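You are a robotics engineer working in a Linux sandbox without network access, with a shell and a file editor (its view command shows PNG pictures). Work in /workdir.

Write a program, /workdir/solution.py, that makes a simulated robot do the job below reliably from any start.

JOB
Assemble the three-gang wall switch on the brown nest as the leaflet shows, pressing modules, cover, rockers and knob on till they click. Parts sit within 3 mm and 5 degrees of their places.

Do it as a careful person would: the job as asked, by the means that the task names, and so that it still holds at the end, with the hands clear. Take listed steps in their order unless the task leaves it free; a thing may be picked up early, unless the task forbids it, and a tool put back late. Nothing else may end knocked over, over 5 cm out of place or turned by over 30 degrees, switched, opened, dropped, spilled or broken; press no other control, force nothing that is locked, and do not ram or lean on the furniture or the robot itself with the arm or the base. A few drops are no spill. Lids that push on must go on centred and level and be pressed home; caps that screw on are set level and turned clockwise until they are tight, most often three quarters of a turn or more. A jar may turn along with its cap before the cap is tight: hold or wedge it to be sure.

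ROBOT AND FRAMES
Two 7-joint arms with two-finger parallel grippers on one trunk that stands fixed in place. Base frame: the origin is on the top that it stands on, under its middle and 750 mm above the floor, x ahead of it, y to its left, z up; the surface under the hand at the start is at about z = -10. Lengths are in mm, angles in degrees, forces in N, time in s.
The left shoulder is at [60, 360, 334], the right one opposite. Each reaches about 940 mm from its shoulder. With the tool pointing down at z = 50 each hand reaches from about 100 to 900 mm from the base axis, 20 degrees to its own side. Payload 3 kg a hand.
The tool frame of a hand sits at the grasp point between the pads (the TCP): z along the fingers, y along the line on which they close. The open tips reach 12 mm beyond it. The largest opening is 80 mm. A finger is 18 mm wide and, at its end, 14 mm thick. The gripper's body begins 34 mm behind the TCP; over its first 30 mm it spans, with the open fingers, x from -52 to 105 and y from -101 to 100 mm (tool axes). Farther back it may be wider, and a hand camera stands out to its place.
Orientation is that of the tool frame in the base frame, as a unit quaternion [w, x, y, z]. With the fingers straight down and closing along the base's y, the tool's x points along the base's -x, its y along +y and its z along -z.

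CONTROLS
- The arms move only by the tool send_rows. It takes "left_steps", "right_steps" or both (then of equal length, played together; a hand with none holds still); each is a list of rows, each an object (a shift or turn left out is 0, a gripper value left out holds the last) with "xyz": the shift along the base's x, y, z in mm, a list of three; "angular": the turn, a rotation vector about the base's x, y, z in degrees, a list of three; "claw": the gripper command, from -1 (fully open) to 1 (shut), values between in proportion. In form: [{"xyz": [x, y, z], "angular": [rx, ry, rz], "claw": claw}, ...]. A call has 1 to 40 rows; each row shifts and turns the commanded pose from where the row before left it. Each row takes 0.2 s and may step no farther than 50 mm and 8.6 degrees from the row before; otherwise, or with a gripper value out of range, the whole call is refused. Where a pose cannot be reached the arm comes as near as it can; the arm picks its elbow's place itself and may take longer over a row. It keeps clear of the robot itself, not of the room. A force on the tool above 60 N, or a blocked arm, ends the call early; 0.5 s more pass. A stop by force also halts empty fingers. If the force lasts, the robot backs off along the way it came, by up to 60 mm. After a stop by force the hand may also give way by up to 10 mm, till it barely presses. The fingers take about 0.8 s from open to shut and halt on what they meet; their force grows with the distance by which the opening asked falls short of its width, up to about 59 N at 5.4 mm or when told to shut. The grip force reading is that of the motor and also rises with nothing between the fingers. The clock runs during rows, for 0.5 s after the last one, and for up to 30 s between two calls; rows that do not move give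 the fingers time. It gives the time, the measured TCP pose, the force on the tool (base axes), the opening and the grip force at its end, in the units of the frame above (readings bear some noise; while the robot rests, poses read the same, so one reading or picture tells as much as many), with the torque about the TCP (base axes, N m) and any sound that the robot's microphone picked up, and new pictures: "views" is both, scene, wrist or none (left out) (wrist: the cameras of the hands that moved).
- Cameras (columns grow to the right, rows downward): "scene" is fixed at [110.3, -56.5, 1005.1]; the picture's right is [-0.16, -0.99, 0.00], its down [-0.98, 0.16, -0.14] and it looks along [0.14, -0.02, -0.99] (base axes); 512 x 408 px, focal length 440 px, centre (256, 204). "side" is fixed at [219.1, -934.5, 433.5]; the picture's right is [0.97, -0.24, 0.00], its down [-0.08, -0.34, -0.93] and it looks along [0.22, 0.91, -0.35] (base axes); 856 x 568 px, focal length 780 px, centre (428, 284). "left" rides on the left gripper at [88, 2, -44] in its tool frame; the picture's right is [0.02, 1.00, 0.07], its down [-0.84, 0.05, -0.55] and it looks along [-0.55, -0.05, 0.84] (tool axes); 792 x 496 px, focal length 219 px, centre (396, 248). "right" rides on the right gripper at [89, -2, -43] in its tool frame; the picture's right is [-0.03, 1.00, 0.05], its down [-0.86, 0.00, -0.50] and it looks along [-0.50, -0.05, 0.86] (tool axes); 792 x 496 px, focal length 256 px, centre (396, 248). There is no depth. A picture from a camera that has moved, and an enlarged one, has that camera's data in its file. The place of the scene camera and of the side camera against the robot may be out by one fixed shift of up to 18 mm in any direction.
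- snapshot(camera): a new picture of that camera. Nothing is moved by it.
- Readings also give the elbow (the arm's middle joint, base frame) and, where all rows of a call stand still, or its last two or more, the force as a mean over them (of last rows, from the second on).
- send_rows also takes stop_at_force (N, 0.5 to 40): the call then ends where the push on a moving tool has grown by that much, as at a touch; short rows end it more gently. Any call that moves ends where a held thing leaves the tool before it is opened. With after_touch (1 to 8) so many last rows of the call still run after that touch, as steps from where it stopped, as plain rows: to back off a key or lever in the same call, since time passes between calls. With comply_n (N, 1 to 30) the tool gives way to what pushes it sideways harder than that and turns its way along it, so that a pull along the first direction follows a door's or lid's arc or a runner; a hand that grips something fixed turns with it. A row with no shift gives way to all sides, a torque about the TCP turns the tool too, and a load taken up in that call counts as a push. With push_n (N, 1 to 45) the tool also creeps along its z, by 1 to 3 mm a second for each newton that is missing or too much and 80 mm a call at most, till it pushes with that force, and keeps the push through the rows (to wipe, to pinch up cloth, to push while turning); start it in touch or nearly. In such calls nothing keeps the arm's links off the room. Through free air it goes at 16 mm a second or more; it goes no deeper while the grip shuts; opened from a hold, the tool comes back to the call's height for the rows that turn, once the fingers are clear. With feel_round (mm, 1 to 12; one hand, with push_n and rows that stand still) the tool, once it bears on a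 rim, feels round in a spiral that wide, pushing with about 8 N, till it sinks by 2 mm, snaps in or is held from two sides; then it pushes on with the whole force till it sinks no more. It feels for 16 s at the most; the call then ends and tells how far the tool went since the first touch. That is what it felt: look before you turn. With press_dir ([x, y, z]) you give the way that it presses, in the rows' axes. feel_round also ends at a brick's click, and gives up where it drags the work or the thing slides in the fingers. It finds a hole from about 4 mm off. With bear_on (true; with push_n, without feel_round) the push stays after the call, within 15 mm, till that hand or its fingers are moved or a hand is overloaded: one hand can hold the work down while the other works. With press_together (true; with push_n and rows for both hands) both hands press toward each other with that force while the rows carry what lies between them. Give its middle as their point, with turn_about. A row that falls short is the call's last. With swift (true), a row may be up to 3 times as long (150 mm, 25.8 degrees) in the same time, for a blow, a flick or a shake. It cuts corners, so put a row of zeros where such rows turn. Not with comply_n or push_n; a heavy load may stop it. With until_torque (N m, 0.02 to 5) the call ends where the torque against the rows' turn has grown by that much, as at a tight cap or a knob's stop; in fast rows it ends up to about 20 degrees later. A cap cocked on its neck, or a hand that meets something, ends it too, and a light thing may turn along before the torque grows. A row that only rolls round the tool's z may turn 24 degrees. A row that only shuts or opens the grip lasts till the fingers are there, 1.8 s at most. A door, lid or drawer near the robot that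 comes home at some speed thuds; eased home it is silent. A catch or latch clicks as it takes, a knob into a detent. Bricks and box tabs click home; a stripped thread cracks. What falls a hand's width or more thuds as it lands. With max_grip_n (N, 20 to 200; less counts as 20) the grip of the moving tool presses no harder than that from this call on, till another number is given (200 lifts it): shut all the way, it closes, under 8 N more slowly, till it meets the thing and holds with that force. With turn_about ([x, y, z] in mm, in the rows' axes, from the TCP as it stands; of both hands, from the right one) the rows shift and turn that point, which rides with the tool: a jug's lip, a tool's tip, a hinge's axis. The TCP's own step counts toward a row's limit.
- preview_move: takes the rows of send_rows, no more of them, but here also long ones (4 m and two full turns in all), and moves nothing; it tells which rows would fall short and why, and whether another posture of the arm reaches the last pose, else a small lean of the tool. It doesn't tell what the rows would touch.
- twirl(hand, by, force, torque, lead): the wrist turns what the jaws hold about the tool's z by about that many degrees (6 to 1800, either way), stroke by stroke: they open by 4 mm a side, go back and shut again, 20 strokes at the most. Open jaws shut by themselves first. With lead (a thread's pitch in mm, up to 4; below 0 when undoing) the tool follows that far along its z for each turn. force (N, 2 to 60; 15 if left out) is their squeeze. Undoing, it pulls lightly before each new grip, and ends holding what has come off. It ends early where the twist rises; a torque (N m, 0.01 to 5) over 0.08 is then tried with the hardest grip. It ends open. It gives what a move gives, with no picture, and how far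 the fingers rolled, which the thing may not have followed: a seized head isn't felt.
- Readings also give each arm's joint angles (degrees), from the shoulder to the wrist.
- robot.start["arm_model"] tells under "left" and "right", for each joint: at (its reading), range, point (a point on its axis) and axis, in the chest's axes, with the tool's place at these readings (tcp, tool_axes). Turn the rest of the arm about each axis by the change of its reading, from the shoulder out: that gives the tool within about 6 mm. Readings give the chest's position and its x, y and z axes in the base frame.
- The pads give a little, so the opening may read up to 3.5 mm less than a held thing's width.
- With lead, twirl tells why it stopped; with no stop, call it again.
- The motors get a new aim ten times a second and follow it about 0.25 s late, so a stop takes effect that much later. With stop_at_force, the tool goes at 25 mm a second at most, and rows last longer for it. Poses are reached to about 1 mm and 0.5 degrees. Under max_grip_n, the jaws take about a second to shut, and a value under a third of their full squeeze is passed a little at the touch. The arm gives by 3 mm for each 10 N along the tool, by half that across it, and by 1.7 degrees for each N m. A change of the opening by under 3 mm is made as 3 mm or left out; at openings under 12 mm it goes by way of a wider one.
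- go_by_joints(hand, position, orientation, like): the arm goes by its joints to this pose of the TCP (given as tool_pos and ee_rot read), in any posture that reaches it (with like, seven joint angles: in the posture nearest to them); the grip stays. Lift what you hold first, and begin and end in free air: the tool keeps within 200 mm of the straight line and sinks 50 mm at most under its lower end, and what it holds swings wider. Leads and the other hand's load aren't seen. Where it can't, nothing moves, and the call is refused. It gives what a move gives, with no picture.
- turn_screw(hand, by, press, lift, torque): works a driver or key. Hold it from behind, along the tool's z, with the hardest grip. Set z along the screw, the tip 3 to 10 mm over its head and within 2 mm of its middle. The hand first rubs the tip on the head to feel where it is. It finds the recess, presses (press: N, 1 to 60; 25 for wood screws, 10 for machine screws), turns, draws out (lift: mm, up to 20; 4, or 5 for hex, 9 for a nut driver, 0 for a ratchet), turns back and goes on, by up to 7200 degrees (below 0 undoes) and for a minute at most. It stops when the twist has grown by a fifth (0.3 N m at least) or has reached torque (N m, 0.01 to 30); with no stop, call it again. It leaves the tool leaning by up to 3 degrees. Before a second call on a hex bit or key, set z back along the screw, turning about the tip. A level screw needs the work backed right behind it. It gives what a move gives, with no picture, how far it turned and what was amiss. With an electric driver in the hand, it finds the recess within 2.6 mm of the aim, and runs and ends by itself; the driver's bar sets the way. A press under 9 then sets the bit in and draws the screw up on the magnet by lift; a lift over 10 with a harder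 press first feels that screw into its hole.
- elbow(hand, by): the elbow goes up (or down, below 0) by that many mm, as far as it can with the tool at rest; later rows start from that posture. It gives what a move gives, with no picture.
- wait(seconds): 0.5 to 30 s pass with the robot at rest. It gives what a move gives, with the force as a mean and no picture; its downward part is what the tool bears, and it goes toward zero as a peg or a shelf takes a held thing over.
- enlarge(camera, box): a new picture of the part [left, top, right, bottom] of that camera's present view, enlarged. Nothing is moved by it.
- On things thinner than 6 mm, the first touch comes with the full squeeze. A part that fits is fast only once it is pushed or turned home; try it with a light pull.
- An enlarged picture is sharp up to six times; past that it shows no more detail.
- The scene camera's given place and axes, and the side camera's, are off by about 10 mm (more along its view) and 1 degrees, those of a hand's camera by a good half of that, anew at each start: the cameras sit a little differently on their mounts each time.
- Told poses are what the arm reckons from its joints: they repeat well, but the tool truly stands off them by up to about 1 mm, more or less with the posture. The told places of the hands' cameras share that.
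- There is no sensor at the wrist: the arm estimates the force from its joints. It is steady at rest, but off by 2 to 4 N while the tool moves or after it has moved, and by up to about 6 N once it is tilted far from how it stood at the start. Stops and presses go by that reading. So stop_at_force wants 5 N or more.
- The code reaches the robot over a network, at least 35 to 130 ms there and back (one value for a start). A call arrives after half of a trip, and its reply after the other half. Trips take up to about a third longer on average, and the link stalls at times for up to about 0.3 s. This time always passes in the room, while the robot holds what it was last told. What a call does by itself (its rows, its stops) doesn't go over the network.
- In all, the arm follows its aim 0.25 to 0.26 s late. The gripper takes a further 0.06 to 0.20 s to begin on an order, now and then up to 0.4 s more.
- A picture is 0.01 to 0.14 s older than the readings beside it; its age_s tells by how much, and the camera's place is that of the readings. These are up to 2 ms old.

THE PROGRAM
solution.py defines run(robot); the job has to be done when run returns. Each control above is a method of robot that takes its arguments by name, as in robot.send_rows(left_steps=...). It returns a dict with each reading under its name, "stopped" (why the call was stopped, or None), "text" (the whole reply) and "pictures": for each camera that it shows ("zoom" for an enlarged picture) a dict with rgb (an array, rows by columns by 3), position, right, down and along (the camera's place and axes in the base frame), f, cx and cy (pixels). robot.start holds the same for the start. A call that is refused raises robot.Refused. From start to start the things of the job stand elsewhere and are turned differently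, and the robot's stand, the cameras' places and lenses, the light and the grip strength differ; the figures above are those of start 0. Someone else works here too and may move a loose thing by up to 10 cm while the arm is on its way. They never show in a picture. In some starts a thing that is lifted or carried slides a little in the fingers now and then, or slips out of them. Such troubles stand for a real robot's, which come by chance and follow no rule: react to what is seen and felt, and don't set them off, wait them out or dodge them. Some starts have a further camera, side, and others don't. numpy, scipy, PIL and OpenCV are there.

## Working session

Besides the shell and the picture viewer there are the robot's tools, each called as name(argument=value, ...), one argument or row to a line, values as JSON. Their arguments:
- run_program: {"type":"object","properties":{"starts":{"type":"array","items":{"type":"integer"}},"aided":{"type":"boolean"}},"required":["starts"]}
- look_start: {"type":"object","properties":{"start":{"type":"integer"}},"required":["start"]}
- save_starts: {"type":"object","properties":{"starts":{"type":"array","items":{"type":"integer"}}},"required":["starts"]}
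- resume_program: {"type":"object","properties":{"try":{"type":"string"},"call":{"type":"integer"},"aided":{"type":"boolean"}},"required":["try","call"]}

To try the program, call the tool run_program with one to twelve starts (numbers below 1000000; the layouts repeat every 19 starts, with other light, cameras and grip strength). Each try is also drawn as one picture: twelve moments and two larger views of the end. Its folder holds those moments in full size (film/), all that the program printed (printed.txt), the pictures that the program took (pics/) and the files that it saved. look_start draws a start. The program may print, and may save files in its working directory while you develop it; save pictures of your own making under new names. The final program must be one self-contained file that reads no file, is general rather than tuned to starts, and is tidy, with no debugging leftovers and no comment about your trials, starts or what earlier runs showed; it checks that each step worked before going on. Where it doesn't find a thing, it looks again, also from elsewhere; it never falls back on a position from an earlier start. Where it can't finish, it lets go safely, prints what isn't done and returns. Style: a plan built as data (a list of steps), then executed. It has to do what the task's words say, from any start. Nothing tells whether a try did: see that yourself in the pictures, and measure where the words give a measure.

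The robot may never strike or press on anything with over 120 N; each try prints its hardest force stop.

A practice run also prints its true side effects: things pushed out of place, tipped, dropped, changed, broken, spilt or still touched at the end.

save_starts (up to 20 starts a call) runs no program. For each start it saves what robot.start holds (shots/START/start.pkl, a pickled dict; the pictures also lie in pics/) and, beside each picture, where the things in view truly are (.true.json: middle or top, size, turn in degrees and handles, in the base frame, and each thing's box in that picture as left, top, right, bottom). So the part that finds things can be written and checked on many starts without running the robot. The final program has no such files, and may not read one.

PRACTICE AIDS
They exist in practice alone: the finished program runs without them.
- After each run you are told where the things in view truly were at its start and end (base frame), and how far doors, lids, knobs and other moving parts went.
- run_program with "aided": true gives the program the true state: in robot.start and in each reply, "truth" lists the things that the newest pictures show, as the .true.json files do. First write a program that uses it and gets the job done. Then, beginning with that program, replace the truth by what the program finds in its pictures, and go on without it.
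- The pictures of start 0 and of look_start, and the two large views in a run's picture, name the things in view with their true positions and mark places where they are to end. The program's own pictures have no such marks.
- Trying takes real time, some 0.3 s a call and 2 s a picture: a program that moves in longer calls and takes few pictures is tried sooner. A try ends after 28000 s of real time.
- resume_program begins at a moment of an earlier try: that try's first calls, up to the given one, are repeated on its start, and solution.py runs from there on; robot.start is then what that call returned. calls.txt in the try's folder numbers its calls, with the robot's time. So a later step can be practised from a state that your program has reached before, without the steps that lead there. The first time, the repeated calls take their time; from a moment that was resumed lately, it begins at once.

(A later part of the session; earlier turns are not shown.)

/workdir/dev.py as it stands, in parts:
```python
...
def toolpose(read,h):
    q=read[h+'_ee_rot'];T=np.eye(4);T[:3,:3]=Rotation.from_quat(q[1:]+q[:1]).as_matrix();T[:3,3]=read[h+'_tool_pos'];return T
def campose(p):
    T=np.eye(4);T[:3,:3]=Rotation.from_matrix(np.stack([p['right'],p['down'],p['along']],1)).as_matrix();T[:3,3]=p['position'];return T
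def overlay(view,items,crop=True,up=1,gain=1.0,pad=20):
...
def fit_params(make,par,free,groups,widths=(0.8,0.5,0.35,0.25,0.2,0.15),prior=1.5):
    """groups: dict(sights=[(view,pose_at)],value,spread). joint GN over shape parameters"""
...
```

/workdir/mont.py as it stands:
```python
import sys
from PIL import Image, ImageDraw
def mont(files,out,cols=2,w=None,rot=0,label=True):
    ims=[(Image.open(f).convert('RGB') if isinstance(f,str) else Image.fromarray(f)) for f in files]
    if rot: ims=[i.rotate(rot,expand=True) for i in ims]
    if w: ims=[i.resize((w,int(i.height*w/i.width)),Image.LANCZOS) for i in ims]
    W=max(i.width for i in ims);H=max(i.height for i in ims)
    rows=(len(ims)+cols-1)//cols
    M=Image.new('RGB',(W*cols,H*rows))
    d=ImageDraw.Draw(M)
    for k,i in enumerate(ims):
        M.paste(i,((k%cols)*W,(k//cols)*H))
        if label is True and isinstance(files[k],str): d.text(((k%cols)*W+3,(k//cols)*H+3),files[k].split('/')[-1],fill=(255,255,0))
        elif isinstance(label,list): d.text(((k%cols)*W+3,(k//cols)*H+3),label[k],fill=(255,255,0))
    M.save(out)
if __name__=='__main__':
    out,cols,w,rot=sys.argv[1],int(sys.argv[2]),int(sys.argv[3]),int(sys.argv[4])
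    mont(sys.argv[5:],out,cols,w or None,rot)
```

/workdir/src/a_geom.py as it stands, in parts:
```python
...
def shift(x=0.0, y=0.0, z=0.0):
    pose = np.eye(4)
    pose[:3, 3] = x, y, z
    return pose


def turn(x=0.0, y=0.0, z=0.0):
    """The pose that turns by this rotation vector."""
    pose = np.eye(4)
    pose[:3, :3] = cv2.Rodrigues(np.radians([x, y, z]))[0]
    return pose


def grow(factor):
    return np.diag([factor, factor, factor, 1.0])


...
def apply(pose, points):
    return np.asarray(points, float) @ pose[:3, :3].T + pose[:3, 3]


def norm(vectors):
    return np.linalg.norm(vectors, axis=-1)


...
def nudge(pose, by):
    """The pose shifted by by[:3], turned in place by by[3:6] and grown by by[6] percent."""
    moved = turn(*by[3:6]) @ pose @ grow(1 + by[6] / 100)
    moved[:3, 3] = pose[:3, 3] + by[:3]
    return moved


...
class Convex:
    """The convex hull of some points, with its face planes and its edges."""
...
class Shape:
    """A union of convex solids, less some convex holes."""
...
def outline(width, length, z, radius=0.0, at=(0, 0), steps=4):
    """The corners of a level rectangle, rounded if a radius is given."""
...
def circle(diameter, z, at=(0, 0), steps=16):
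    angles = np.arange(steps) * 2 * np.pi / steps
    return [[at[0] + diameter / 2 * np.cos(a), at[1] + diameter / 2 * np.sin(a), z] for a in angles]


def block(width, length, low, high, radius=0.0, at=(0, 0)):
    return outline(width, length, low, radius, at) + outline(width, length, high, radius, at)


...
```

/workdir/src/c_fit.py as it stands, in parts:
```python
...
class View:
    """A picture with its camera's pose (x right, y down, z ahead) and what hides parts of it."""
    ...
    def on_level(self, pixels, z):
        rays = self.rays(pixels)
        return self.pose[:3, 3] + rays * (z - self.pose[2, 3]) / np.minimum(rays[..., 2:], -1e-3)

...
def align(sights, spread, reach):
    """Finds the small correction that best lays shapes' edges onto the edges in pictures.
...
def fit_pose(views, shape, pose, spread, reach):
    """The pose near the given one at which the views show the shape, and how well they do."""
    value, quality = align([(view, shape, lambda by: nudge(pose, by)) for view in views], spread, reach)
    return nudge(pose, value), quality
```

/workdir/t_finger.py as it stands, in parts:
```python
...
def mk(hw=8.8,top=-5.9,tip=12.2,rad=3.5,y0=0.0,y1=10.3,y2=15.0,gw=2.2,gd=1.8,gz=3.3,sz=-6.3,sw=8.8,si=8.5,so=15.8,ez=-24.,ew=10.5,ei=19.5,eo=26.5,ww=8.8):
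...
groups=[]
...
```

View /workdir/v/a.png

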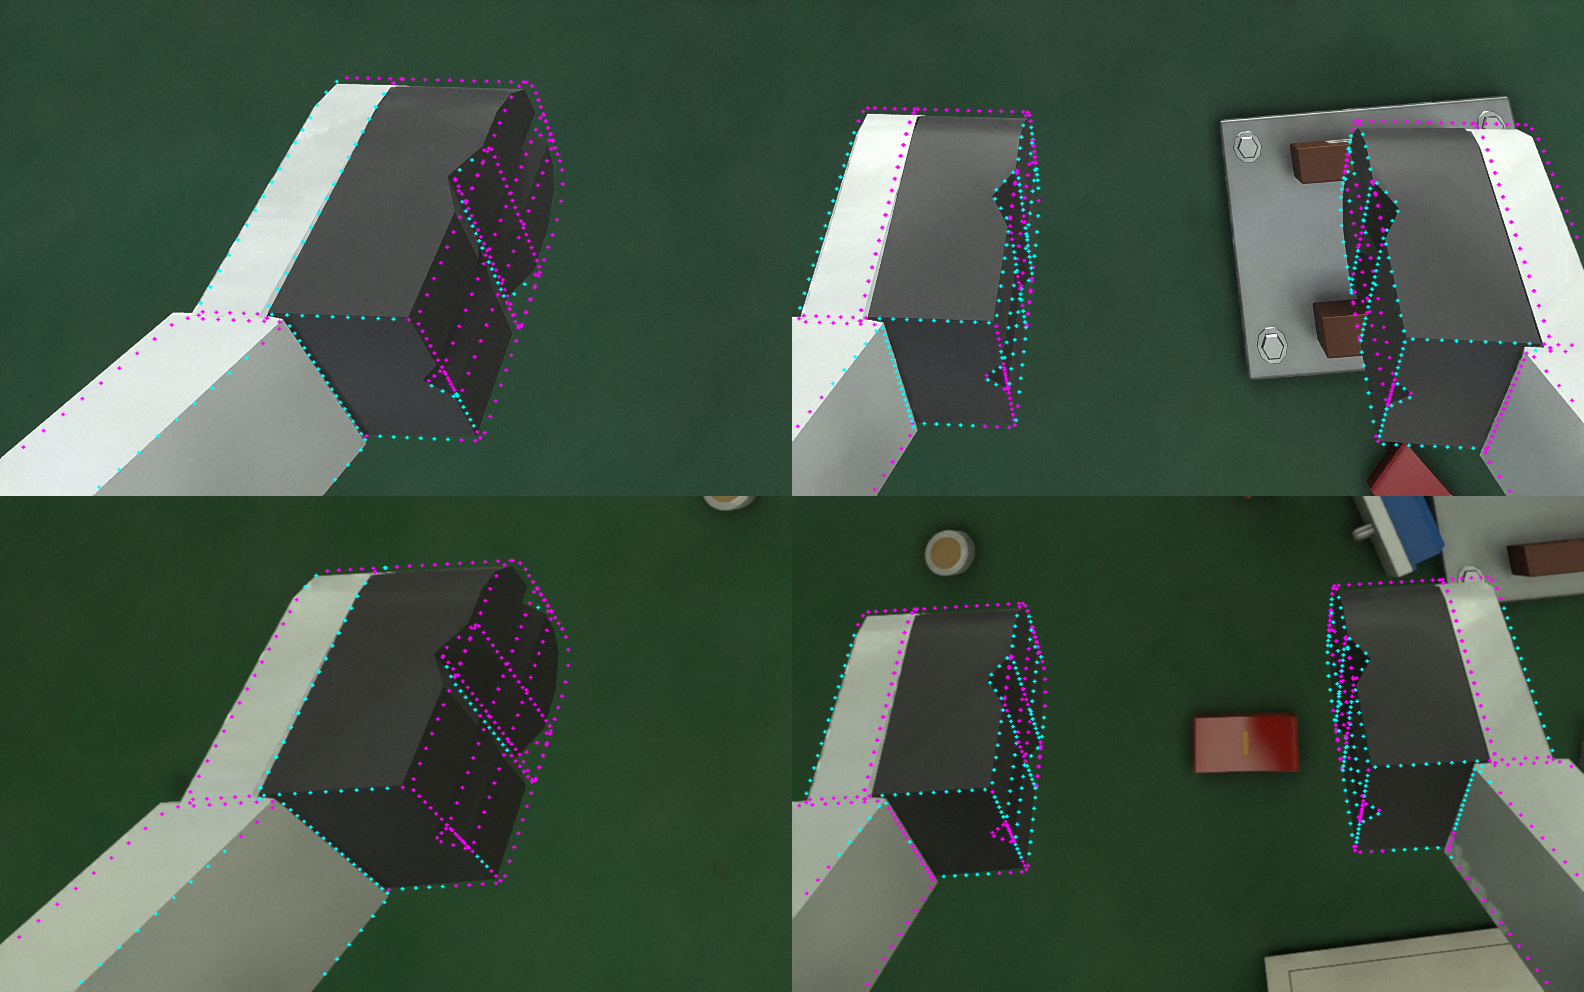

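```bash
cd /workdir && cat > t_finger2.py <<'EOF'
from t_finger import *
import dev
_o=View.slope
def _s(self,b):
    r=_o(self,b); self.slopes={}; return r
View.slope=_s
par.update(tip=11.7,y0=0.2,so=16.2,eo=27,ww=8.6)
sh=mk(**par)
for g in groups:
    g['spread']=[14,14,14,.5,.5,.5,0]
    g['value'],q=align([(v,sh,pa) for v,pa in g['sights']],g['spread'],14)
free=[k for k in par if k not in('gz','ez')]
par=fit_params(mk,par,free,groups,(0.5,0.4,0.3,0.25,0.2,0.15,0.15,0.12,.12))
sh=mk(**par)
V=np.array([g['value'] for g in groups]);print(V.mean(0),V.std(0))
for g in groups:
    v,q=align([(v,sh,pa) for v,pa in g['sights']],[14,14,14,1.2,1.2,1.2,0],14)
    print(g['name'],g['value'][:6],(v-g['value'])[:6],'%.2f'%q)
mont([overlay(g['sights'][i][0],[(sh,g['sights'][i+k][1](g['value'])) for k in(0,1)],False,gain=1.3) for g in (groups[1],) for i in(0,4)],'v/a.png',2)
EOF
time python3 t_finger2.py
```

```text
Q 0.61 hw=8.71, top=-5.53, tip=11.94, rad=4.12, y0=-0.03, y1=9.46, y2=14.36, gw=2.28, gd=1.54, sz=-6.00, sw=9.03, si=7.99, so=15.60, ew=10.37, ei=18.24, eo=26.11, ww=8.77
[-0.52 -0.33  0.36  0.08  0.16  0.13 -0.  ] [4.56 3.43 4.63 0.35 0.4  0.24 0.  ]
005_start0/left [ 4.49 -6.53  0.3   0.63  0.05  0.41] [ 0.01  0.06  0.    0.02 -0.    0.02] 0.66
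005_start0/right [-5.92  0.06  6.88  0.1   0.78 -0.07] [-0.02  0.01 -0.05  0.    0.04  0.  ] 0.65
005_start10left [ 2.42  1.26 -0.42  0.26  0.35  0.14] [-0.01  0.01 -0.03  0.    0.02  0.01] 0.69
005_start10right [ 5.21 -3.73 -3.83 -0.22 -0.27  0.14] [ 0.01 -0.01  0.02 -0.01 -0.01 -0.  ] 0.67
005_start15left [ 2.42  2.74 -7.45 -0.33  0.16  0.02] [-0.01 -0.   -0.01  0.    0.01 -0.  ] 0.64
005_start15right [-5.31  0.51  5.81 -0.07 -0.03  0.12] [ 0.   -0.01  0.   -0.   -0.   -0.01] 0.66
005_start4/left [-3.19  5.92  1.19  0.04  0.53 -0.3 ] [-0.01  0.   -0.01  0.    0.01  0.  ] 0.67
005_start4/right [-0.31 -2.31  3.91  0.71  0.47  0.34] [-0.01  0.01 -0.04  0.    0.02  0.  ] 0.66
006_start1/right [-11.    -2.09   9.79   0.03   0.84   0.08] [-0.03 -0.01 -0.07 -0.    0.05 -0.01] 0.64
006_start10right [ 4.98 -3.84 -3.99 -0.21 -0.27  0.23] [ 0.   -0.01  0.01 -0.   -0.   -0.  ] 0.67
006_start11right [ 3.48  5.5  -4.67 -0.39  0.48  0.36] [-0.02  0.01 -0.02  0.    0.02  0.01] 0.67
006_start14right [ 0.28  0.52 -4.81  0.66 -0.18  0.21] [ 0.01 -0.    0.01 -0.   -0.   -0.  ] 0.64
006_start19right [-5.57  3.47  2.19  0.42 -0.3   0.73] [ 0.01  0.03  0.01  0.01 -0.01  0.01] 0.67
006_start2/right [ 5.69  1.7  -5.93  0.33  0.22  0.3 ] [-0.    0.01 -0.02  0.    0.01  0.  ] 0.66
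006_start29right [ 0.09 -6.02  1.08  0.34  0.33 -0.22] [-0.01 -0.   -0.03  0.    0.02 -0.  ] 0.64
006_start3/right [-0.22 -2.44  4.54 -0.25 -0.34 -0.09] [ 0.01 -0.    0.01 -0.   -0.01  0.  ] 0.66
006_start5/right [-2.69  0.31  0.59 -0.27  0.58  0.01] [-0.01  0.01 -0.03  0.    0.02  0.  ] 0.67
006_start6/right [-4.23 -0.91  1.36 -0.29 -0.49 -0.04] [ 0.02 -0.    0.02 -0.   -0.02 -0.  ] 0.67
real	0m20.903s
user	0m35.642s
sys	0m0.298s
```

View /workdir/v/a.png

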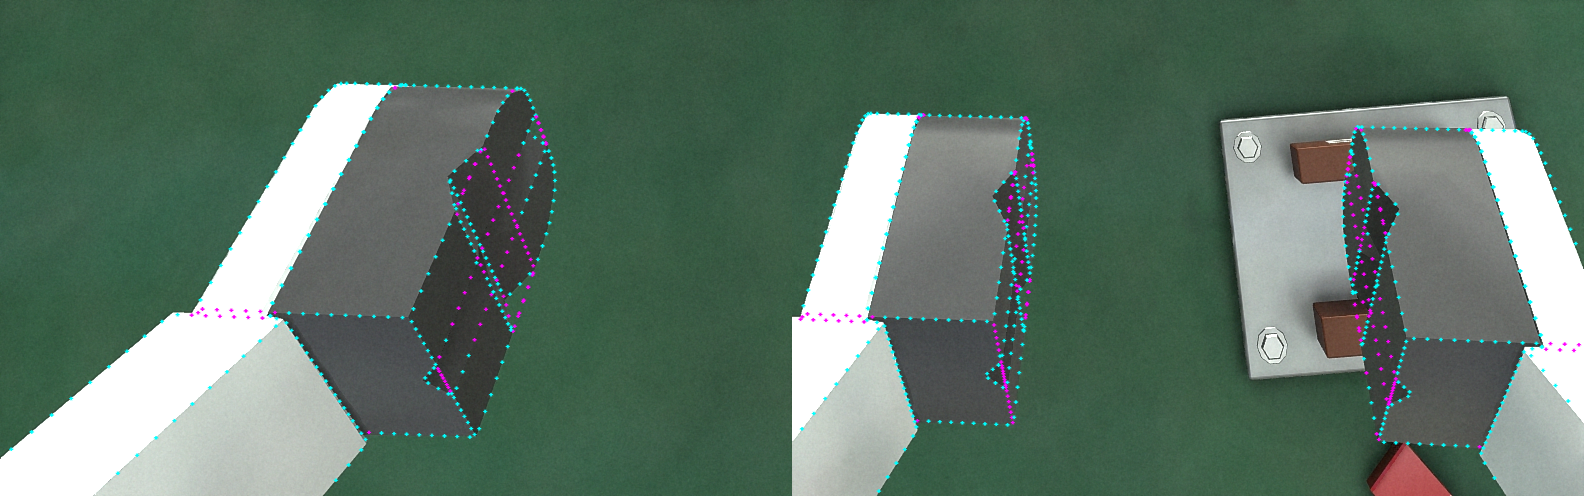

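```bash
cd /workdir && cat > pm.py <<'EOF'
from dev import *
import inspect, os
def finger():
    def prof(hw,top):
        return [(s*x,z) for s in(-1,1) for x,z in [(hw,top)]+[(hw-4.12+4.12*np.cos(a),11.94-4.12+4.12*np.sin(a)) for a in np.linspace(0,np.pi/2,5)]]
    pad=[[x,y,z] for x,z in prof(8.71,-5.53) for y in(-.03,9.46)]
    back=[[x,y,z] for x,z in prof(8.77,-5.53) for y in(9.46,14.36)]
    shank=[[s*9.03,y,-6] for s in(-1,1) for y in(7.99,15.6)]+[[s*10.37,y,-24] for s in(-1,1) for y in(18.24,26.11)]
    g1=[[x,y-.03,z] for x,y in((-2.28,0),(2.28,0),(0,1.54)) for z in(-5.53,11.94)]
    g2=[[x,y-.03,3.3+z] for z,y in((-2.28,0),(2.28,0),(0,1.54)) for x in(-8.71,8.71)]
    return Shape([Convex(pad,'black'),Convex(back,'white'),Convex(shank,'white')],[Convex(g1),Convex(g2)],1.0)
FING=finger()
def calib(L,h):
    S=[]
    for l in L:
        if l['tag']=='cal' and l['cam']==h:
            p=l['pic'];M=inv(toolpose(l['read'],h))@campose(p);w=l['read'][h+'_width']
            v=View(p['rgb'],np.eye(4),p['f'],(p['cx']-.5,p['cy']-.5))
            for a in(0,180): S.append((v,FING,lambda by,M=M,w=w,a=a: inv(nudge(M,by))@turn(z=a)@shift(y=w/2)))
    if not S: return None
    by,q=align(S,[14,14,14,1.2,1.2,1.2,0],14)
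    return inv(M)@nudge(M,by)
def load(run):
    L=pickle.load(open(run+'/log.pkl','rb'));T=pickle.load(open(run+'/truth.pkl','rb'))
    cf='/workdir/v/cal_'+os.path.basename(run)+'.pkl'
    if not os.path.exists(cf): pickle.dump({h:calib(L,h) for h in('left','right')},open(cf,'wb'))
    C=pickle.load(open(cf,'rb'))
    for l in L:
        p=l['pic'];h=l['cam'];tp=toolpose(l['read'],h);w=l['read'][h+'_width']
        l['view']=View(p['rgb'],campose(p)@C[h],p['f'],(p['cx']-.5,p['cy']-.5),[(FING,tp@turn(z=a)@shift(y=w/2)) for a in(0,180)])
    return L,T
def defaults(f): return {k:v.default for k,v in inspect.signature(f).parameters.items()}
def switch(bw=19.8,bl=43.4,bz=-18.,cz=-13.,cw=15.,cl=39.,fw=22.4,fl=48.,fz=1.6,tw=18.,tl=42.,tz=7.,uw=15.5,ul=39.5,uz=9.,dw=7.,dl=7.,dy=10.):
    return Shape([Convex(outline(cw,cl,bz)+block(bw,bl,cz,0)),Convex(block(fw,fl,0,fz)),Convex(block(tw,tl,fz,tz)+outline(uw,ul,uz))]+[Convex(block(dw,dl,uz-.6,uz+.05,at=(0,s*dy))) for s in(-1,1)])
def dimmer(bw=19.8,bl=43.4,bz=-18.,cz=-13.,cw=15.,cl=39.,fw=22.4,fl=48.,fz=1.6,tw=22.4,tl=48.,tz=10.,sd=6.,sz=17.,ud=3.,uz=20.):
    return Shape([Convex(outline(cw,cl,bz)+block(bw,bl,cz,0)),Convex(block(fw,fl,0,fz)),Convex(block(tw,tl,fz,tz)),Convex(rod(sd,tz,sz)+circle(ud,uz))])
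def rocker(w=22.4,l=48.,he=9.,hm=7.,dw=11.,dl=2.4,dz=7.4):
    return Shape([Convex([[x,s*y,z] for x in(-w/2,w/2) for y,z in((0,0),(0,hm),(l/2,0),(l/2,he))]) for s in(-1,1)]+[Convex(block(dw,dl,dz-1,dz))])
def knob(d=21.,h=12.5,d2=18.,h2=14.,d3=14.,d0=21.):
    return Shape([Convex(circle(d0,0,steps=32)+circle(d,h,steps=32)+circle(d2,h2,steps=32)),Convex(rod(d3,h2-1,h2+.05,steps=32))])
def cover(w=86.,r=4.,h=9.5,w2=83.,r2=3.,h2=11.,a=68.5,b=49.,u=4.):
    return Shape([Convex(block(w,w,0,h,r)+outline(w2,w2,h2,r2))],[Convex(block(a,b,u,h2)),Convex(block(80.6,80.6,0,u,3))],2.5)
def grid(w=80.,l=80.,r=3.,h=5.,a=20.4,b=44.,p=22.6,d=5.5,y=30.):
    return Shape([Convex(block(w,l,0,h,r))],[Convex(block(a,b,0,h,at=(k*p,0))) for k in(-1,0,1)]+[Convex(rod(d,0,h,(0,s*y),12)) for s in(-1,1)],2.5)
def nest(pw=130.,pl=90.,ph=6.,bw=70.,bl=12.,by=30.,bh=32.,d=4.5,y=30.,z1=35.,d2=1.5,z2=38.,lw=42.,l0=13.,l1=25.):
    return Shape([Convex(block(pw,pl,0,ph))]+[Convex(block(bw,bl,ph,bh,at=(0,s*by))) for s in(-1,1)]+[Convex(rod(d,bh,z1,(0,s*y),10)+circle(d2,z2,(0,s*y),10)) for s in(-1,1)]+[Convex(block(lw,1,l0,l1,at=(0,-by-bl/2+.4)))],spacing=2.5)
MK={'light switch module':switch,'heater switch module':switch,'dimmer module':dimmer,'white rocker':rocker,'red rocker':rocker,'dimmer knob':knob,'cover frame':cover,'grid frame':grid,'nest':nest}
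EOF
cat > t_parts.py <<'EOF'
from pm import *
_o=View.slope
def _s(self,b):
    r=_o(self,b); self.slopes={}; return r
View.slope=_s
G={}
for s,sc in((0,.93),(4,.975),(15,.997),(10,.958)):
    L,T=load(f'runs/005_start{s}')
    zt=T['cover frame']['foot_top_z'][0]
    for n,mk in MK.items():
      for h in('left','right'):
        V=[l['view'] for l in L if l['tag']=='near:'+n and l['cam']==h]
        if len(V)<3: continue
        sh=mk();t=T[n]
        if n=='nest':
            v=V[1];c=v.rgb.astype(float);m=(c[...,0]>1.35*c[...,1])&(c[...,1]>1.05*c[...,2])&(c[...,0]<2.3*c[...,1])&(c[...,1]<1.8*c[...,2])
            m=cv2.morphologyEx(m.astype(np.uint8),cv2.MORPH_OPEN,np.ones((5,5)));P=v.on_level(np.argwhere(m)[:,::-1],zt+25);P=P[norm(P-t['centre'])<65];c=(P.min(0)+P.max(0))/2
            c0=[shift(c[0],c[1],zt)@turn(z=-90+a)@grow(sc) for a in(-8,0,8)]
        elif 'module' in n: c0=[shift(*t['centre'])@turn(z=t['yaw']+a)@turn(y=87)@grow(sc)@shift(*-sh.middle) for a in(0,90,180,270)]
        else: c0=[shift(*t['centre'])@turn(z=t['yaw'])@grow(sc)@shift(*-sh.middle)]
        r=12 if n=='nest' else 4
        R=[fit_pose(V,sh,c,[r,r,3,0,0,5,0],r) for c in c0]
        P,q=max(R,key=lambda r:r[1])
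        print(s,n,h,'%.2f'%q,apply(P,sh.middle)-t['centre'],np.argmax([r[1] for r in R]))
        G.setdefault(mk.__name__,[]).append((s,n,V,P))
pickle.dump({k:[(s,n,[(v.rgb,v.pose,v.focal,v.centre,[p for _,p in v.screens]) for v in V],P) for s,n,V,P in g] for k,g in G.items()},open('v/G.pkl','wb'))
EOF
time python3 t_parts.py
```

```text
0 light switch module left 0.43 [-0.93 -0.63  0.51] 2
0 heater switch module right 0.47 [ 0.01 -0.01  1.64] 2
0 dimmer module right 0.50 [-0.21  0.44  0.32] 2
0 white rocker right 0.70 [ 0.67  0.14 -0.76] 0
0 red rocker right 0.76 [ 0.46  0.89 -0.82] 0
0 dimmer knob left 0.41 [-0.86 -0.35 -0.09] 0
0 cover frame left 0.49 [-0.79 -0.64  0.07] 0
0 grid frame left 0.49 [-0.04  0.05 -0.84] 0
0 nest left 0.19 [8.98 3.07 4.49] 2
0 nest right 0.21 [9.03 4.38 5.63] 2
4 heater switch module right 0.43 [-0.35 -0.24 -0.93] 2
4 dimmer module right 0.40 [ 0.24 -0.37 -0.71] 2
4 white rocker right 0.69 [-0.19 -0.25 -1.31] 0
4 red rocker left 0.53 [-1.34  0.49 -2.73] 0
4 dimmer knob left 0.43 [-0.71  1.09 -0.04] 0
4 cover frame left 0.53 [-0.5   0.22 -0.54] 0
4 grid frame left 0.40 [-0.23  0.32 -1.91] 0
4 nest left 0.24 [3.13 6.12 8.24] 1
4 nest right 0.20 [7.19 2.48 6.  ] 1
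15 heater switch module left 0.41 [-0.8  -0.39  0.15] 2
15 dimmer module right 0.48 [-0.14 -0.83 -0.53] 2
15 white rocker right 0.63 [ 0.13 -0.32 -0.56] 0
15 red rocker right 0.72 [-0.35 -0.71 -0.31] 0
15 dimmer knob left 0.46 [-0.21 -0.22  0.67] 0
15 cover frame left 0.68 [-0.38 -0.5   0.24] 0
15 grid frame left 0.35 [0.08 0.13 0.84] 0
15 nest left 0.24 [ 5.26 -1.02  6.14] 1
15 nest right 0.26 [ 4.43 -1.16  5.9 ] 2
10 light switch module right 0.41 [-0.41 -0.55  0.42] 2
10 heater switch module right 0.36 [-0.12  0.35 -0.22] 2
10 dimmer module left 0.40 [-0.51  0.21  0.15] 2
10 white rocker right 0.71 [ 0.13 -0.35 -0.44] 0
10 red rocker left 0.64 [-0.06 -0.01 -0.43] 0
10 cover frame right 0.66 [-0.44 -0.06  0.09] 0
10 grid frame left 0.39 [ 0.04  0.57 -0.17] 0
10 nest left 0.22 [-15.2    1.68   5.36] 0
10 nest right 0.22 [-15.36   1.42   5.15] 2
real	0m19.903s
user	0m34.724s
sys	0m0.930s
```

```bash
cd /workdir && cat > t_parts2.py <<'EOF'
from pm import *
_o=View.slope
def _s(self,b):
    r=_o(self,b); self.slopes={}; return r
View.slope=_s
G=pickle.load(open('v/G.pkl','rb'))
SC={0:.93,4:.975,15:.997,10:.958}
ims=[]
def run(mk,fixed,scale_free=False,widths=(1.0,0.8,0.8,0.6,0.5,0.4,0.3,0.25,0.2,0.15,.15),show=((2,0),(2,2)),**init):
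    par={**defaults(mk),**init};groups=[]
    for s,n,V,P in G[mk.__name__]:
        V=[View(a,b,c,d,[(FING,p) for p in e]) for a,b,c,d,e in V]
        P=P@grow(SC[s]/norm(P[:3,0]))
        tl=2 if 'module' in n else 0
        groups.append(dict(s=s,sights=[(v,lambda by,P=P:nudge(P,by)) for v in V],spread=[3,3,3,tl,tl,3,3 if scale_free else 0],value=np.zeros(7)))
    print(mk.__name__,end=' ')
    par=fit_params(mk,par,[k for k in par if k not in fixed],groups,widths)
    sh=mk(**par)
    for g in groups:
        T=g['sights'][0][1](g['value'])
        if scale_free: SC[g['s']]=norm(T[:3,0])
        print('  ',g['s'],'s%.4f z%.2f t%.1f'%(norm(T[:3,0]),apply(T,sh.points)[:,2].min(),np.degrees(np.arccos(min(1,T[2,2]/norm(T[:3,0]))))),end='')
    print()
    for i,j in show:
        g=groups[i];v,pa=g['sights'][j];im=overlay(v,[(sh,pa(g['value']))],gain=1.5);k=390/max(im.shape);ims.append(cv2.resize(im,None,fx=k,fy=k,interpolation=cv2.INTER_AREA))
if __name__=='__main__':
    run(cover,['w'],True)
    run(grid,[])
    run(switch,[],show=((3,0),(3,2)))
    run(dimmer,[])
    run(rocker,[],show=((4,1),))
    run(knob,[],show=((2,1),))
    run(nest,[],widths=(1,),show=((5,1),(5,2)))
    mont(ims,'v/a.png',4)
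EOF
time python3 t_parts2.py
```

```text
cover Q 0.72 r=4.40(±0.09), h=9.14, w2=82.66, r2=3.71(±0.27), h2=10.82, a=69.11, b=48.82, u=3.72
   0 s0.9418 z-10.53 t0.0   4 s0.9784 z-1.81 t0.0   15 s0.9994 z-8.21 t0.0   10 s0.9627 z-6.17 t0.0
grid Q 0.50 w=79.75, l=79.39, r=3.17(±0.11), h=4.68, a=21.34, b=43.53, p=22.87, d=5.75, y=30.84
   0 s0.9418 z1.69 t0.0   4 s0.9784 z9.79 t0.0   15 s0.9994 z4.41 t0.0   10 s0.9627 z5.37 t0.0
switch Q 0.61 bw=21.27(±0.08), bl=42.83, bz=-18.23, cz=-12.98(±0.12), cw=17.54(±0.08), cl=38.40(±0.09), fw=21.77, fl=47.65, fz=1.71, tw=18.80(±0.08), tl=39.93, tz=7.33, uw=16.92(±0.08), ul=37.79(±0.12), uz=8.79, dw=7.96(±0.14), dl=8.01(±0.11), dy=9.95
   0 s0.9418 z-10.71 t87.1   0 s0.9418 z-9.91 t87.0   4 s0.9784 z-1.87 t86.8   15 s0.9994 z-8.03 t86.9   10 s0.9627 z-6.53 t86.5   10 s0.9627 z-7.15 t86.8
dimmer Q 0.59 bw=20.56(±0.11), bl=42.86, bz=-18.00, cz=-13.03(±0.16), cw=17.47(±0.12), cl=38.30(±0.17), fw=21.76(±0.09), fl=47.46(±0.08), fz=1.94, tw=21.66(±0.08), tl=47.39, tz=9.80, sd=6.04(±0.10), sz=17.84(±0.21), ud=3.42(±0.21), uz=19.85
   0 s0.9418 z-9.40 t87.1   4 s0.9784 z-0.92 t87.3   15 s0.9994 z-8.64 t87.1   10 s0.9627 z-6.37 t87.2
rocker Q 0.61 w=22.51, l=47.79, he=8.67, hm=7.05, dw=9.87(±0.12), dl=2.51, dz=7.14
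   0 s0.9418 z-9.89 t0.0   0 s0.9418 z-9.96 t0.0   4 s0.9784 z-1.56 t0.0   4 s0.9784 z-3.21 t0.0   15 s0.9994 z-8.92 t0.0   15 s0.9994 z-8.74 t0.0   10 s0.9627 z-6.65 t0.0   10 s0.9627 z-6.71 t0.0
knob Q 0.57 d=21.00, h=12.81(±0.13), d2=18.84(±0.15), h2=14.03(±0.13), d3=15.06, d0=21.12(±0.09)
   0 s0.9418 z-10.42 t0.0   4 s0.9784 z-1.82 t0.0   15 s0.9994 z-8.08 t0.0
nest Q 0.45 pw=130.29(±0.25), pl=90.76(±0.26), ph=6.42(±0.40), bw=69.13(±0.32), bl=12.80(±0.11), by=30.40, bh=31.99(±0.38), d=4.07(±0.56), y=30.12(±0.35), z1=35.55(±1.20), d2=1.73(±1.34), z2=38.23(±1.34), lw=41.59(±0.91), l0=14.65(±0.57), l1=26.08(±0.70)
   0 s0.9418 z-8.86 t0.0   0 s0.9418 z-8.13 t0.0   4 s0.9784 z3.56 t0.0   4 s0.9784 z0.79 t0.0   15 s0.9994 z-6.50 t0.0   15 s0.9994 z-6.41 t0.0   10 s0.9627 z-4.44 t0.0   10 s0.9627 z-4.45 t0.0
real	0m18.967s
user	0m21.098s
sys	0m2.421s
```

View /workdir/v/a.png

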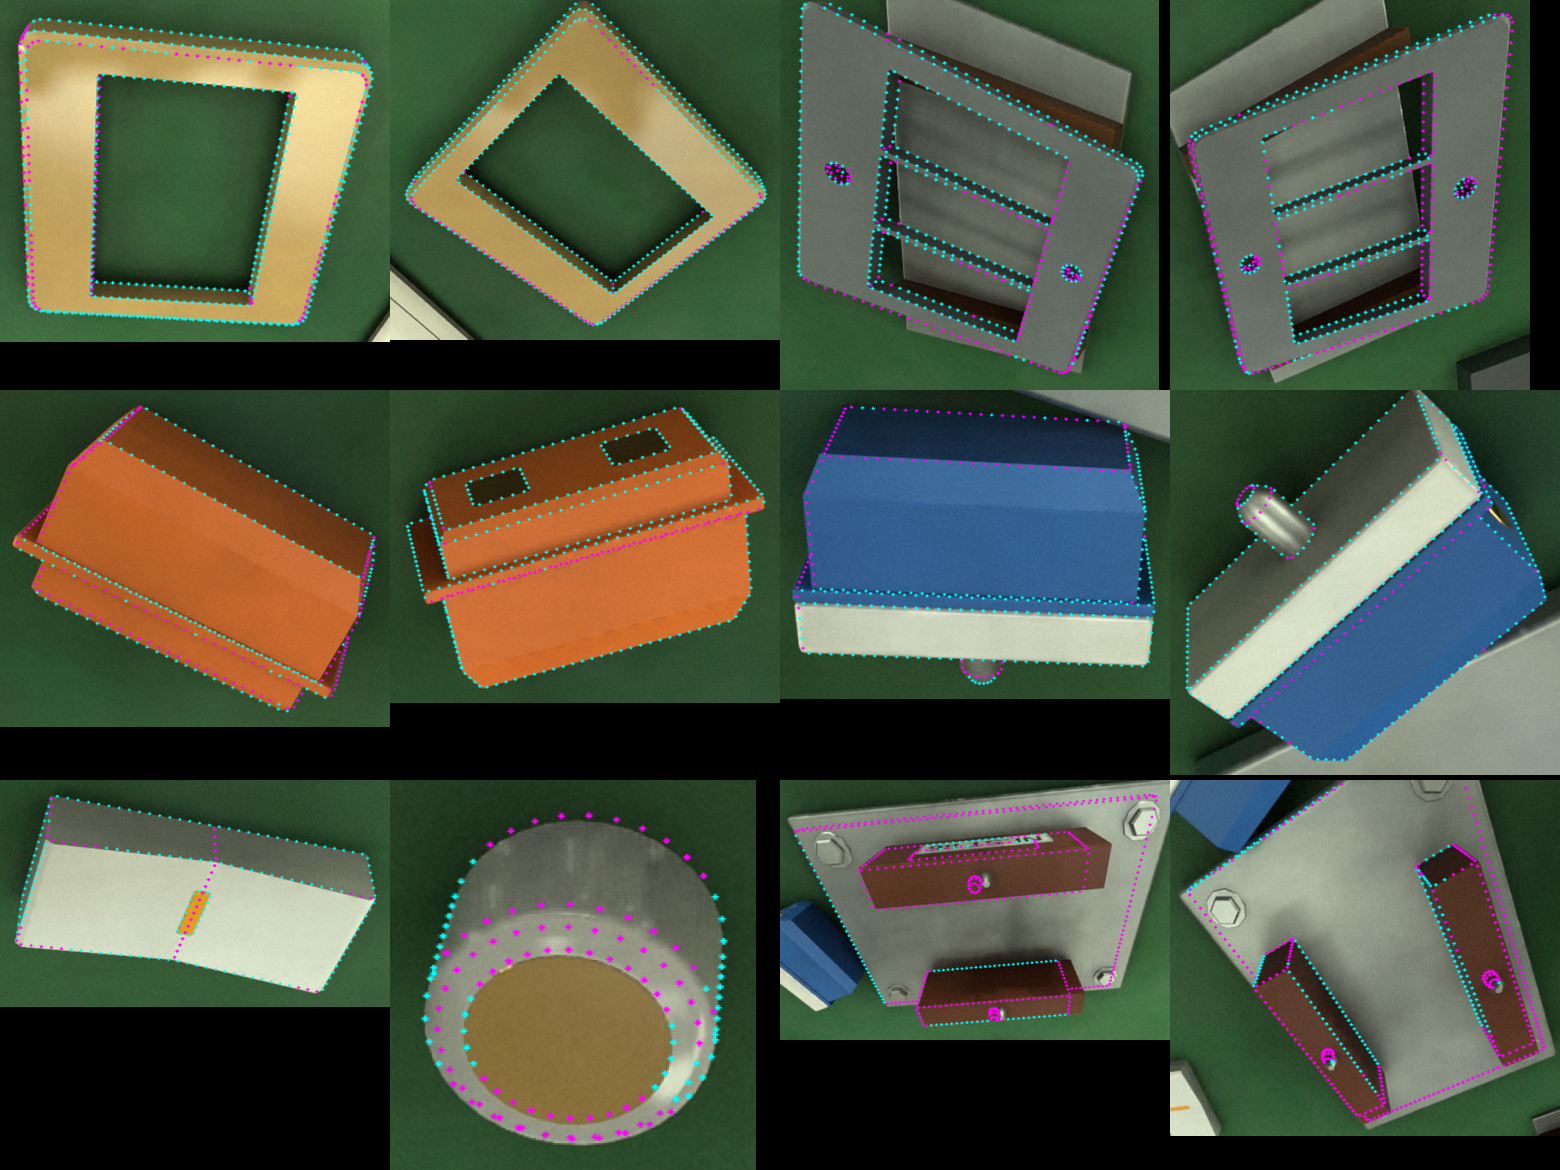

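```bash
cd /workdir && cat > t_parts3.py <<'EOF'
from t_parts2 import *
SC.update({0:.937,4:.9784,15:.9994,10:.9627})
def run2(mk,fixed,scale_free=False,pre=0,**init):
    par={**defaults(mk),**init};groups=[]
    for s,n,V,P in G[mk.__name__]:
        V=[View(a,b,c,d,[(FING,p) for p in e]) for a,b,c,d,e in V]
        P=P@grow(SC[s]/norm(P[:3,0]));tl=2 if 'module' in n else 0
        if pre: P,q=fit_pose(V,mk(**par),P,[pre,pre,4,0,0,10,0],pre)
        groups.append(dict(s=s,sights=[(v,lambda by,P=P:nudge(P,by)) for v in V],spread=[3,3,3,tl,tl,3,3 if scale_free else 0],value=np.zeros(7)))
    print(mk.__name__,end=' ');free=[k for k in par if k not in fixed]
    par=fit_params(mk,par,free,groups,(2.5,2,2,1.5,1.5,1,1,.8,.6,.5,.4) if pre else (1,.8,.6,.5,.4),prior=5 if pre else 1.5)
    print([(g['s'],round(norm(g['sights'][0][1](g['value'])[:3,0]),4),round(g['sights'][0][1](g['value'])[2,3],1)) for g in groups] if scale_free else '')
    g2=[dict(sights=[(v,lambda by,P=pa(g['value']):nudge(P,by))],spread=[.5,.5,.5,.1,.1,.1,0],value=np.zeros(7)) for g in groups for v,pa in g['sights']]
    par=fit_params(mk,par,free,g2,(.4,.3,.25,.2,.2,.15,.15,.12))
    return par,g2
import io,contextlib
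par,g2=run2(nest,[],True,16,pl=100.,bh=33.)
ims=[overlay(g['sights'][0][0],[(nest(**par),g['sights'][0][1](g['value']))],gain=1.5) for g in g2[16:18]]
mont(ims,'v/a.png',2)
for mk,fx in((cover,['w']),(grid,[]),(switch,[]),(dimmer,[]),(rocker,[]),(knob,[])):
    f=io.StringIO()
    with contextlib.redirect_stdout(f): run2(mk,fx,**(dict(bw=20.7,fw=22.) if mk in(switch,dimmer) else {}))
    print(mk.__name__,f.getvalue().split('\n')[-2])
EOF
time python3 t_parts3.py | sed 's/np.float64//g'
```

```text
nest Q 0.74 pw=136.63(±1.33), pl=98.67(±0.96), ph=6.49(±0.17), bw=74.60(±0.73), bl=13.50(±0.14), by=30.68(±0.30), bh=31.96(±0.34), d=1.98(±0.26), y=29.67(±0.31), z1=34.61(±4.62), d2=0.64(±2.76), z2=37.61(±4.62), lw=44.28(±0.50), l0=12.73(±0.25), l1=25.17(±0.34)
[(0, (0.946), (-9.1)), (0, (0.939), (-8.2)), (4, (0.9892), (-1.1)), (4, (0.9833), (0.2)), (15, (1.0046), (-6.9)), (15, (1.006), (-7.2)), (10, (0.9657), (-4.9)), (10, (0.9659), (-4.8))]
Q 0.56 pw=136.24(±0.10), pl=98.85, ph=6.90, bw=74.44, bl=13.47, by=30.69, bh=32.07, d=1.90(±0.11), y=29.58, z1=34.68(±1.42), d2=0.85(±0.69), z2=37.68(±1.42), lw=44.16(±0.09), l0=12.74, l1=25.03(±0.08)
cover Q 0.82 r=4.30, h=9.34, w2=82.67, r2=4.03(±0.17), h2=10.97, a=69.16, b=48.83, u=3.88
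grid Q 0.61 w=79.74(±0.08), l=79.60, r=3.11, h=4.73, a=21.54, b=43.53, p=22.92, d=5.88, y=30.87
switch Q 0.67 bw=21.42, bl=42.82, bz=-18.26, cz=-13.23(±0.08), cw=17.68, cl=38.49, fw=21.69, fl=47.73, fz=1.64, tw=18.87, tl=39.94, tz=7.33, uw=16.96, ul=37.79(±0.10), uz=8.75, dw=7.92(±0.10), dl=7.99, dy=9.95
dimmer Q 0.72 bw=21.24(±0.08), bl=42.79, bz=-18.19, cz=-13.18(±0.11), cw=17.49(±0.09), cl=38.39(±0.10), fw=21.73, fl=47.58, fz=1.83, tw=21.69, tl=47.43, tz=9.66, sd=6.06, sz=17.77(±0.15), ud=3.51(±0.14), uz=19.72
rocker Q 0.75 w=22.52, l=47.75, he=8.85, hm=7.08, dw=9.69(±0.12), dl=2.51, dz=7.37
knob Q 0.71 d=21.01, h=12.79(±0.10), d2=19.14(±0.11), h2=14.03(±0.09), d3=15.06, d0=21.11
real	0m27.314s
user	0m46.413s
sys	0m0.431s
```

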